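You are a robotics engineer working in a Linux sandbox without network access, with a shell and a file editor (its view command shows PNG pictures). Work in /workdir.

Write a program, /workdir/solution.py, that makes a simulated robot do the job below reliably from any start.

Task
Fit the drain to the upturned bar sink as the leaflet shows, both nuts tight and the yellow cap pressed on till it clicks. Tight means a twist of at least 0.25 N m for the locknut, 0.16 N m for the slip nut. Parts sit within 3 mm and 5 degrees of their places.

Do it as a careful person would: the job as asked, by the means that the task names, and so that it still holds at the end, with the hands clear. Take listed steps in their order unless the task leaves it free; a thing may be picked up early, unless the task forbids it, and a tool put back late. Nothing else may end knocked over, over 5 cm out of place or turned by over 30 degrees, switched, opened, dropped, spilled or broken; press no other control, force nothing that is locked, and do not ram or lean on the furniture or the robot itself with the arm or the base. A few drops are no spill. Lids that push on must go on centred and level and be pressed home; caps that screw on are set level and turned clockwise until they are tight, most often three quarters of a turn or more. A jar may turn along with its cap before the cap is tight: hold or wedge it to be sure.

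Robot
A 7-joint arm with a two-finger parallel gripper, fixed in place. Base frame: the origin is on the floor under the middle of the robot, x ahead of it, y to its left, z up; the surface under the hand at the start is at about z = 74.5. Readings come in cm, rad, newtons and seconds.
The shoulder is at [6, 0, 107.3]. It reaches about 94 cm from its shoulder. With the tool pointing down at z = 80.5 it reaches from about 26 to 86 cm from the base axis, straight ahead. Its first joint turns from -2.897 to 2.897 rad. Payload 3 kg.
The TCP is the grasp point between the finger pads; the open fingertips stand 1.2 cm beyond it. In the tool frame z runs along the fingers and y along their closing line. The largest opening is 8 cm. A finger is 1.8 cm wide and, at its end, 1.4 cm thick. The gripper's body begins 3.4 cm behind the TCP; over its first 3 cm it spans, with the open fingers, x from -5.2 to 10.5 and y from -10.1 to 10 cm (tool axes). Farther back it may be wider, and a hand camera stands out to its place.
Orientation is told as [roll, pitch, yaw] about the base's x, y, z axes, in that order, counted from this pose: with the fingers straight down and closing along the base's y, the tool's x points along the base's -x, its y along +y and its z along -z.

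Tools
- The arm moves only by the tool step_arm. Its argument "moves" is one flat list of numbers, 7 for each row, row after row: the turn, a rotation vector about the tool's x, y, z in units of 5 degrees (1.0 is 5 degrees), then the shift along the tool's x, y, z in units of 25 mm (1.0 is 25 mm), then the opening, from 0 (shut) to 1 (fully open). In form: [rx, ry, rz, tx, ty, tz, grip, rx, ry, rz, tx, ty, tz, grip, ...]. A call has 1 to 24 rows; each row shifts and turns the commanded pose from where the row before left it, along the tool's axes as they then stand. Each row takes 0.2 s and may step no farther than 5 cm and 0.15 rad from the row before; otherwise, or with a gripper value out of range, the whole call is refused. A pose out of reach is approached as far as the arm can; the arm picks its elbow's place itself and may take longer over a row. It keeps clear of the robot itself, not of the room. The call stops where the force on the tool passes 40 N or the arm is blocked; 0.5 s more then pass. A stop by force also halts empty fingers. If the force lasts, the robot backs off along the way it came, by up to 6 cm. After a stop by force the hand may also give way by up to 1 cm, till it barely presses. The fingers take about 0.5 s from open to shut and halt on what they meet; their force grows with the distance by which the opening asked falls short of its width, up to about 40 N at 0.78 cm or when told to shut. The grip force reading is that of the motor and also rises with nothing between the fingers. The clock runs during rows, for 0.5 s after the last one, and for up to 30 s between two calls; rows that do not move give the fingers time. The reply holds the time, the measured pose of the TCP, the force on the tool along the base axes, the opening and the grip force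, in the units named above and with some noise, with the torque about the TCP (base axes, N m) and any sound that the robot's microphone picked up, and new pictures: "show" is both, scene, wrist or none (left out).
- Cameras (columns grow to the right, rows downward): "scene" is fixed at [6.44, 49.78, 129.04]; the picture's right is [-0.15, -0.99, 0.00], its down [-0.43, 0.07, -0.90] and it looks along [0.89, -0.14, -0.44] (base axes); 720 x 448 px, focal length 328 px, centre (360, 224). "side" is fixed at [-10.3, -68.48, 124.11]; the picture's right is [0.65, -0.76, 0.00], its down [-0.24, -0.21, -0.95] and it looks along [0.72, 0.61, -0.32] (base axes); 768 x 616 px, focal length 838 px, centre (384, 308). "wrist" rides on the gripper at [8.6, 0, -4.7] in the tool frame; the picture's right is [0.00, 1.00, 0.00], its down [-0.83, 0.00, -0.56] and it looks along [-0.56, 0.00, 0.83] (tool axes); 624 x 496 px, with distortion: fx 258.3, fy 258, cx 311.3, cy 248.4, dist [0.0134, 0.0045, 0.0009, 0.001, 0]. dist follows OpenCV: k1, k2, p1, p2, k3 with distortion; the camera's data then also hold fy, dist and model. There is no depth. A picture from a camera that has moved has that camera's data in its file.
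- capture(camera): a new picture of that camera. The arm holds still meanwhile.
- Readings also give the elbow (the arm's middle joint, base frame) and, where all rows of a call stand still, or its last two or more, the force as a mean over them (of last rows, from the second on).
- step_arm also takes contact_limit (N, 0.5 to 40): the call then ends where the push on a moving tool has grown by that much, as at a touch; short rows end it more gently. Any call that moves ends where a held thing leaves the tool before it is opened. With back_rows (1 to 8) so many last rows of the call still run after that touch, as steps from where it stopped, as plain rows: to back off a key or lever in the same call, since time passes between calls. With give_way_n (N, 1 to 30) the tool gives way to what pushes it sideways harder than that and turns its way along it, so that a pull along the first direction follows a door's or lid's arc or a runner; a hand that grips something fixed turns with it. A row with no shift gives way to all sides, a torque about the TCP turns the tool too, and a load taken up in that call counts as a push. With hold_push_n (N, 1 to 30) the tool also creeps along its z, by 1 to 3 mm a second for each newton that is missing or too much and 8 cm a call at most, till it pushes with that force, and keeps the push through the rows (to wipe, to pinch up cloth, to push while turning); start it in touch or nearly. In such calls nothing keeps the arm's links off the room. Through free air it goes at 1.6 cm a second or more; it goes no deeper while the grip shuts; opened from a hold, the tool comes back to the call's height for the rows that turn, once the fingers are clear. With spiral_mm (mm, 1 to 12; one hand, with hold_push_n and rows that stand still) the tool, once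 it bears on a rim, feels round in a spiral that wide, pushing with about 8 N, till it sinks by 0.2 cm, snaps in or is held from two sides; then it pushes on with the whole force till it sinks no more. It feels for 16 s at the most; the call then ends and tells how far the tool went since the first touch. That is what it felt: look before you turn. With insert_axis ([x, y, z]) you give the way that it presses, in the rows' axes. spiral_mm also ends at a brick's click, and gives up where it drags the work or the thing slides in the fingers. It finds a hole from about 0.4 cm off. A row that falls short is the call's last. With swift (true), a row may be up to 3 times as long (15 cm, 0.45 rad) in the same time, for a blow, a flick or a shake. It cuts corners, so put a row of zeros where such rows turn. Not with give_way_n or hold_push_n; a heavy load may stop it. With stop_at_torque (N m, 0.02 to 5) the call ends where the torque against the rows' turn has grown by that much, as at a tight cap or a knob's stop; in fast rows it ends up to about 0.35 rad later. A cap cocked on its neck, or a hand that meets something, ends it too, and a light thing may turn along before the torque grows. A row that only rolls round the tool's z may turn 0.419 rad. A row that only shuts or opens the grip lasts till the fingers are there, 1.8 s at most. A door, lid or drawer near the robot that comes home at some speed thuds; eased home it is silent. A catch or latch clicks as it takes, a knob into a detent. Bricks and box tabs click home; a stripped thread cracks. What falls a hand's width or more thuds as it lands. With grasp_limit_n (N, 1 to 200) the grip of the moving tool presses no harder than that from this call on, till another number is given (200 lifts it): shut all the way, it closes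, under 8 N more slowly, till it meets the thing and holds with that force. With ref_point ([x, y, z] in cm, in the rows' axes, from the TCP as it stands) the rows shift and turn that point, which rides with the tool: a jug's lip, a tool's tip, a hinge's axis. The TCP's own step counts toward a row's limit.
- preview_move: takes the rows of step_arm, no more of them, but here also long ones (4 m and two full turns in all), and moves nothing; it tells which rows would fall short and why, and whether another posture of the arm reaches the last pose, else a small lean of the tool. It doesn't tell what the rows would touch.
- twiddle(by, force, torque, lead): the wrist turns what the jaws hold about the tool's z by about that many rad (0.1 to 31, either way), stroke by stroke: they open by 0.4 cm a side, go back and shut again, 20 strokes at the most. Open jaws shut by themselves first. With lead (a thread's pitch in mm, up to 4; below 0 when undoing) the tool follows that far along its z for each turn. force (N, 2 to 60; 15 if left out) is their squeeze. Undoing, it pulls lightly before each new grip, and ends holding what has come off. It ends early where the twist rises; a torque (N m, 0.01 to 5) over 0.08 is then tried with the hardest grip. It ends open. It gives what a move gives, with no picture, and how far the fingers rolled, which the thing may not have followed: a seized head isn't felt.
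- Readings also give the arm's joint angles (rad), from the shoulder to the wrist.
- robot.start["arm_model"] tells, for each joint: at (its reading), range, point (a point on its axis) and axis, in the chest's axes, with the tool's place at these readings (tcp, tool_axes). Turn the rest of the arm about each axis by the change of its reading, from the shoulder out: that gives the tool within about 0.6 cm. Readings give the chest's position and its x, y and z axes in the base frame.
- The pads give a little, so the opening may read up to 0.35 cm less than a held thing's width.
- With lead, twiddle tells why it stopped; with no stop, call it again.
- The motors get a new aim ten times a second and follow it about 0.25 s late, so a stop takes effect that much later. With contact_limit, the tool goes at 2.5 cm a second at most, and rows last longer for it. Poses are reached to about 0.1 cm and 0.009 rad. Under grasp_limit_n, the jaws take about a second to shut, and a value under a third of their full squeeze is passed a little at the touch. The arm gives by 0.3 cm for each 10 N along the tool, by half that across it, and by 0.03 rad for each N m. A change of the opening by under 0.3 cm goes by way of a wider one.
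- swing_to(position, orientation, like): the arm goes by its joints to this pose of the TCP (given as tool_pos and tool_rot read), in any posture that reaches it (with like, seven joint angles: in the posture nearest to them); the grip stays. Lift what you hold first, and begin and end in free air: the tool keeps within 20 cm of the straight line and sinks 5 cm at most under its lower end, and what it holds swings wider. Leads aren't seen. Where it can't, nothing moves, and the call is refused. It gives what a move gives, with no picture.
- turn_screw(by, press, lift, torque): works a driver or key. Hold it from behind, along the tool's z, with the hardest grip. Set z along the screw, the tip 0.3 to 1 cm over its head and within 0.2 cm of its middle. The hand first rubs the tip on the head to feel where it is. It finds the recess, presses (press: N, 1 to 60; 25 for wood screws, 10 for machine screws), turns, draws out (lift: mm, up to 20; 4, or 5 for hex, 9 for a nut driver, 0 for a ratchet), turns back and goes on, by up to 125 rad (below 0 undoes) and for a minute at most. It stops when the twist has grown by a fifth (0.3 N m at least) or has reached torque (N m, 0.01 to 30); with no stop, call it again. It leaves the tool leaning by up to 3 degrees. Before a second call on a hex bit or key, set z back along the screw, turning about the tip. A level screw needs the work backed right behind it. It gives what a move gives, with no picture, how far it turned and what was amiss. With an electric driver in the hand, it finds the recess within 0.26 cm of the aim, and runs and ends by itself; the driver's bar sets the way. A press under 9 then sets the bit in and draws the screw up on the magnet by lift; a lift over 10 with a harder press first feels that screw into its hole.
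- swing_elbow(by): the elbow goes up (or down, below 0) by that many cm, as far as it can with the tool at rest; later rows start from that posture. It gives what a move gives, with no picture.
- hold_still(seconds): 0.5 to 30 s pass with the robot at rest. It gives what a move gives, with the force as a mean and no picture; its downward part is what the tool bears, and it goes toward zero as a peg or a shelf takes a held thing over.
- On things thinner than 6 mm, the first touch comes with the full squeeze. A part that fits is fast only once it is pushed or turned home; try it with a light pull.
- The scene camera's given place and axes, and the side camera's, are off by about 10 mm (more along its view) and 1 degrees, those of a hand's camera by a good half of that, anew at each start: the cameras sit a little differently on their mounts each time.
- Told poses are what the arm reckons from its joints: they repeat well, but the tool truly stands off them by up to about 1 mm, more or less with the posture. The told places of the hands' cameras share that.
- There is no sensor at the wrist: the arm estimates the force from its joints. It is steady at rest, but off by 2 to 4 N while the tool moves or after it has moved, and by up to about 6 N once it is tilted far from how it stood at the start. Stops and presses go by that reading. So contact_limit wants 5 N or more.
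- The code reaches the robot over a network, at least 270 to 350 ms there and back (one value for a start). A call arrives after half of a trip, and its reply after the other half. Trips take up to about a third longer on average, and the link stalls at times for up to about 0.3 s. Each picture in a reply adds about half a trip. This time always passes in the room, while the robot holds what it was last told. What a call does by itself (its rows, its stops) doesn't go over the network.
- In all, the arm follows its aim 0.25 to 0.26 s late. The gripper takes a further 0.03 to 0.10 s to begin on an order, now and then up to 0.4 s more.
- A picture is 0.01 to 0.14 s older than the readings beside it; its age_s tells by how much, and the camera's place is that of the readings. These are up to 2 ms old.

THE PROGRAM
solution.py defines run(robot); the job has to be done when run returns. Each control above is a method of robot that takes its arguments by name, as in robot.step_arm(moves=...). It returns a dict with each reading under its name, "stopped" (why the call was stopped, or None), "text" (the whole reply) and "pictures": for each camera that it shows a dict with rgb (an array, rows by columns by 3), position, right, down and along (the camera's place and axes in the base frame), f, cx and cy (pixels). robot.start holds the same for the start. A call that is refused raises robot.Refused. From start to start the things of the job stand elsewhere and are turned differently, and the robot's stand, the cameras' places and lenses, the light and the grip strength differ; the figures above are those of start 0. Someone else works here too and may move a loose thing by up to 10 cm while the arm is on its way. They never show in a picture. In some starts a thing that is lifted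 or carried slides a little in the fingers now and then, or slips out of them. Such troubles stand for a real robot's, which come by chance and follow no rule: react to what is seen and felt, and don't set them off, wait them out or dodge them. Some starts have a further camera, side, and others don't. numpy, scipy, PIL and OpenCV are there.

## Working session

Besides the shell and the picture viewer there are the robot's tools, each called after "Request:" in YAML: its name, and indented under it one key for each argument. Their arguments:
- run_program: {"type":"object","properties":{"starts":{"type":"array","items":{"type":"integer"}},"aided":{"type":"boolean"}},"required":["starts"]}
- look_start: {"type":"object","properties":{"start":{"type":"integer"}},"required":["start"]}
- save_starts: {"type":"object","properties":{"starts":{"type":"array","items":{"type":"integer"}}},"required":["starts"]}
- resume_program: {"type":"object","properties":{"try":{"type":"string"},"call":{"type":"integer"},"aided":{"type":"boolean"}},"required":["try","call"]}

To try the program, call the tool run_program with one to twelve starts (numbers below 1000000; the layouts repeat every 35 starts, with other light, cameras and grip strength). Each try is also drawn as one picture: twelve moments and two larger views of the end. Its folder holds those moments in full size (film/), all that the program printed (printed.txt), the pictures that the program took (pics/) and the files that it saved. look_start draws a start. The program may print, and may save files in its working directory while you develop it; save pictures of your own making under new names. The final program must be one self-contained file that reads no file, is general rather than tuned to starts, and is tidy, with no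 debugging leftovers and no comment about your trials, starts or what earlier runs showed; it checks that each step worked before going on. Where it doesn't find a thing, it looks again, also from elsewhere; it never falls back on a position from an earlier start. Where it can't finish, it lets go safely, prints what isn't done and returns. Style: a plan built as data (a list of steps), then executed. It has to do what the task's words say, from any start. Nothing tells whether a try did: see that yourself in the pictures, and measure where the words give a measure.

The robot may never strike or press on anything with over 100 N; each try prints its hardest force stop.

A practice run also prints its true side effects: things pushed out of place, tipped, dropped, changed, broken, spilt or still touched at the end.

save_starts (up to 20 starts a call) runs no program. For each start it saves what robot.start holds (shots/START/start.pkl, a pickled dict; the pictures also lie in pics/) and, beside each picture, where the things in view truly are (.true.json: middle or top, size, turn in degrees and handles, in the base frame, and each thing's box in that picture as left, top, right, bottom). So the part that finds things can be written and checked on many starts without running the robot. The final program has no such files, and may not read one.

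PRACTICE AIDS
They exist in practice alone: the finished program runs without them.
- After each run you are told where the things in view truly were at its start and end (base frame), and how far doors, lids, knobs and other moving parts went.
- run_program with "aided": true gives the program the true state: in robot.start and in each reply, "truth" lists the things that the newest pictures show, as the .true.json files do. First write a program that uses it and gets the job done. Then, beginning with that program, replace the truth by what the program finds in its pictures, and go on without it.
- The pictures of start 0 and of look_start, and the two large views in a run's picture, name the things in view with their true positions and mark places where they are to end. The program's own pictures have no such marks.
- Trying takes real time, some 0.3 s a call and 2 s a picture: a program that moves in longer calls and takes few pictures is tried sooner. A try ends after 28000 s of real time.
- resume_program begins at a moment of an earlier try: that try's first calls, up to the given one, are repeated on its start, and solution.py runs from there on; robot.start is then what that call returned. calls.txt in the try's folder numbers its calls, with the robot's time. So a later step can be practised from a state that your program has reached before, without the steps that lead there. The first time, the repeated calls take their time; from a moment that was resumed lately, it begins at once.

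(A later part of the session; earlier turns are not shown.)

View /workdir/runs/064_start1038/film.png

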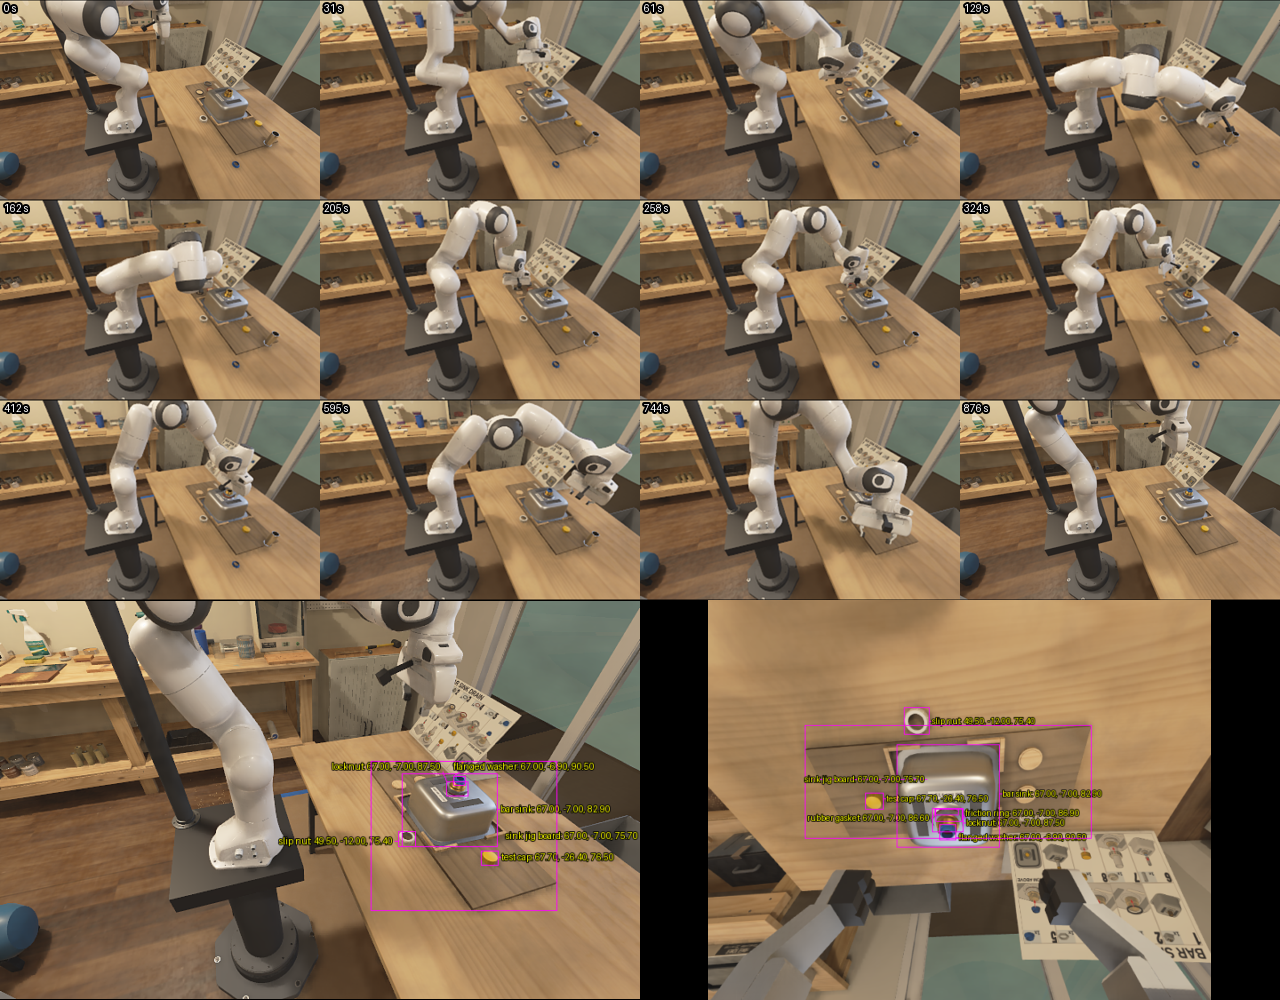

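```bash
cd /workdir && cmp solution.py /tmp/final_v2.py && echo same && wc -l solution.py && ls runs | tail -15 && cat runs/064_start1038/printed.txt | tail -40 && grep -nE "open\(|np\.load|pickle|imread|imwrite|truth" solution.py | head
```

```text
same
1966 solution.py
063_start1021
063_start1022
063_start1023
063_start1024
063_start1025
063_start1026
064_start1027
064_start1028
064_start1029
064_start1030
064_start1031
064_start1032
064_start1033
064_start1034
064_start1038
Done: find the sink
Done: find the parts
Done: have the slip nut within reach
Done: have the cap within reach
Done: put the rubber gasket on
Done: have the gasket lie flat
Done: put the friction ring on
Done: have the friction ring lie flat
Setback (put the locknut on): the part slipped out of the fingers
Done: put the locknut on
Done: tighten the locknut
Done: put the flanged washer on
Setback (stand the tailpiece on): the part slipped out of the fingers
Giving up: the tailpiece is nowhere to be seen
Not done: stand the tailpiece on; put the slip nut on; tighten the slip nut; put the cap on; press the cap till it clicks; take the hand clear
```

```bash
cd /workdir && for d in runs/062_* runs/063_* runs/064_*; do echo "$d | done=$(grep -c '^Done' $d/printed.txt) | $(grep -v '^Done' $d/printed.txt | tr '\n' ';' | cut -c1-260)"; done
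```

```text
runs/062_start1009 | done=17 | 
runs/062_start1010 | done=17 | 
runs/062_start1011 | done=17 | 
runs/062_start1012 | done=17 | 
runs/062_start1013 | done=17 | 
runs/062_start1014 | done=17 | 
runs/062_start1015 | done=17 | 
runs/062_start1016 | done=17 | 
runs/062_start1017 | done=17 | 
runs/063_start1018 | done=17 | 
runs/063_start1019 | done=17 | Setback (put the friction ring on): the fingers missed the friction ring;
runs/063_start1020 | done=17 | 
runs/063_start1021 | done=17 | 
runs/063_start1022 | done=17 | Setback (put the flanged washer on): the flanged washer is no longer where it was seen;Setback (put the flanged washer on): the fingers missed the flanged washer;
runs/063_start1023 | done=17 | Setback (stand the tailpiece on): the part slipped out of the fingers;
runs/063_start1024 | done=17 | 
runs/063_start1025 | done=17 | 
runs/063_start1026 | done=17 | 
runs/064_start1027 | done=17 | 
runs/064_start1028 | done=17 | 
runs/064_start1029 | done=17 | 
runs/064_start1030 | done=17 | Setback (put the locknut on): the part slipped out of the fingers;
runs/064_start1031 | done=17 | 
runs/064_start1032 | done=17 | 
runs/064_start1033 | done=17 | 
runs/064_start1034 | done=17 | 
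runs/064_start1038 | done=11 | Setback (put the locknut on): the part slipped out of the fingers;Setback (stand the tailpiece on): the part slipped out of the fingers;Giving up: the tailpiece is nowhere to be seen;Not done: stand the tailpiece on; put the slip nut on; tighten the slip nut; 
```

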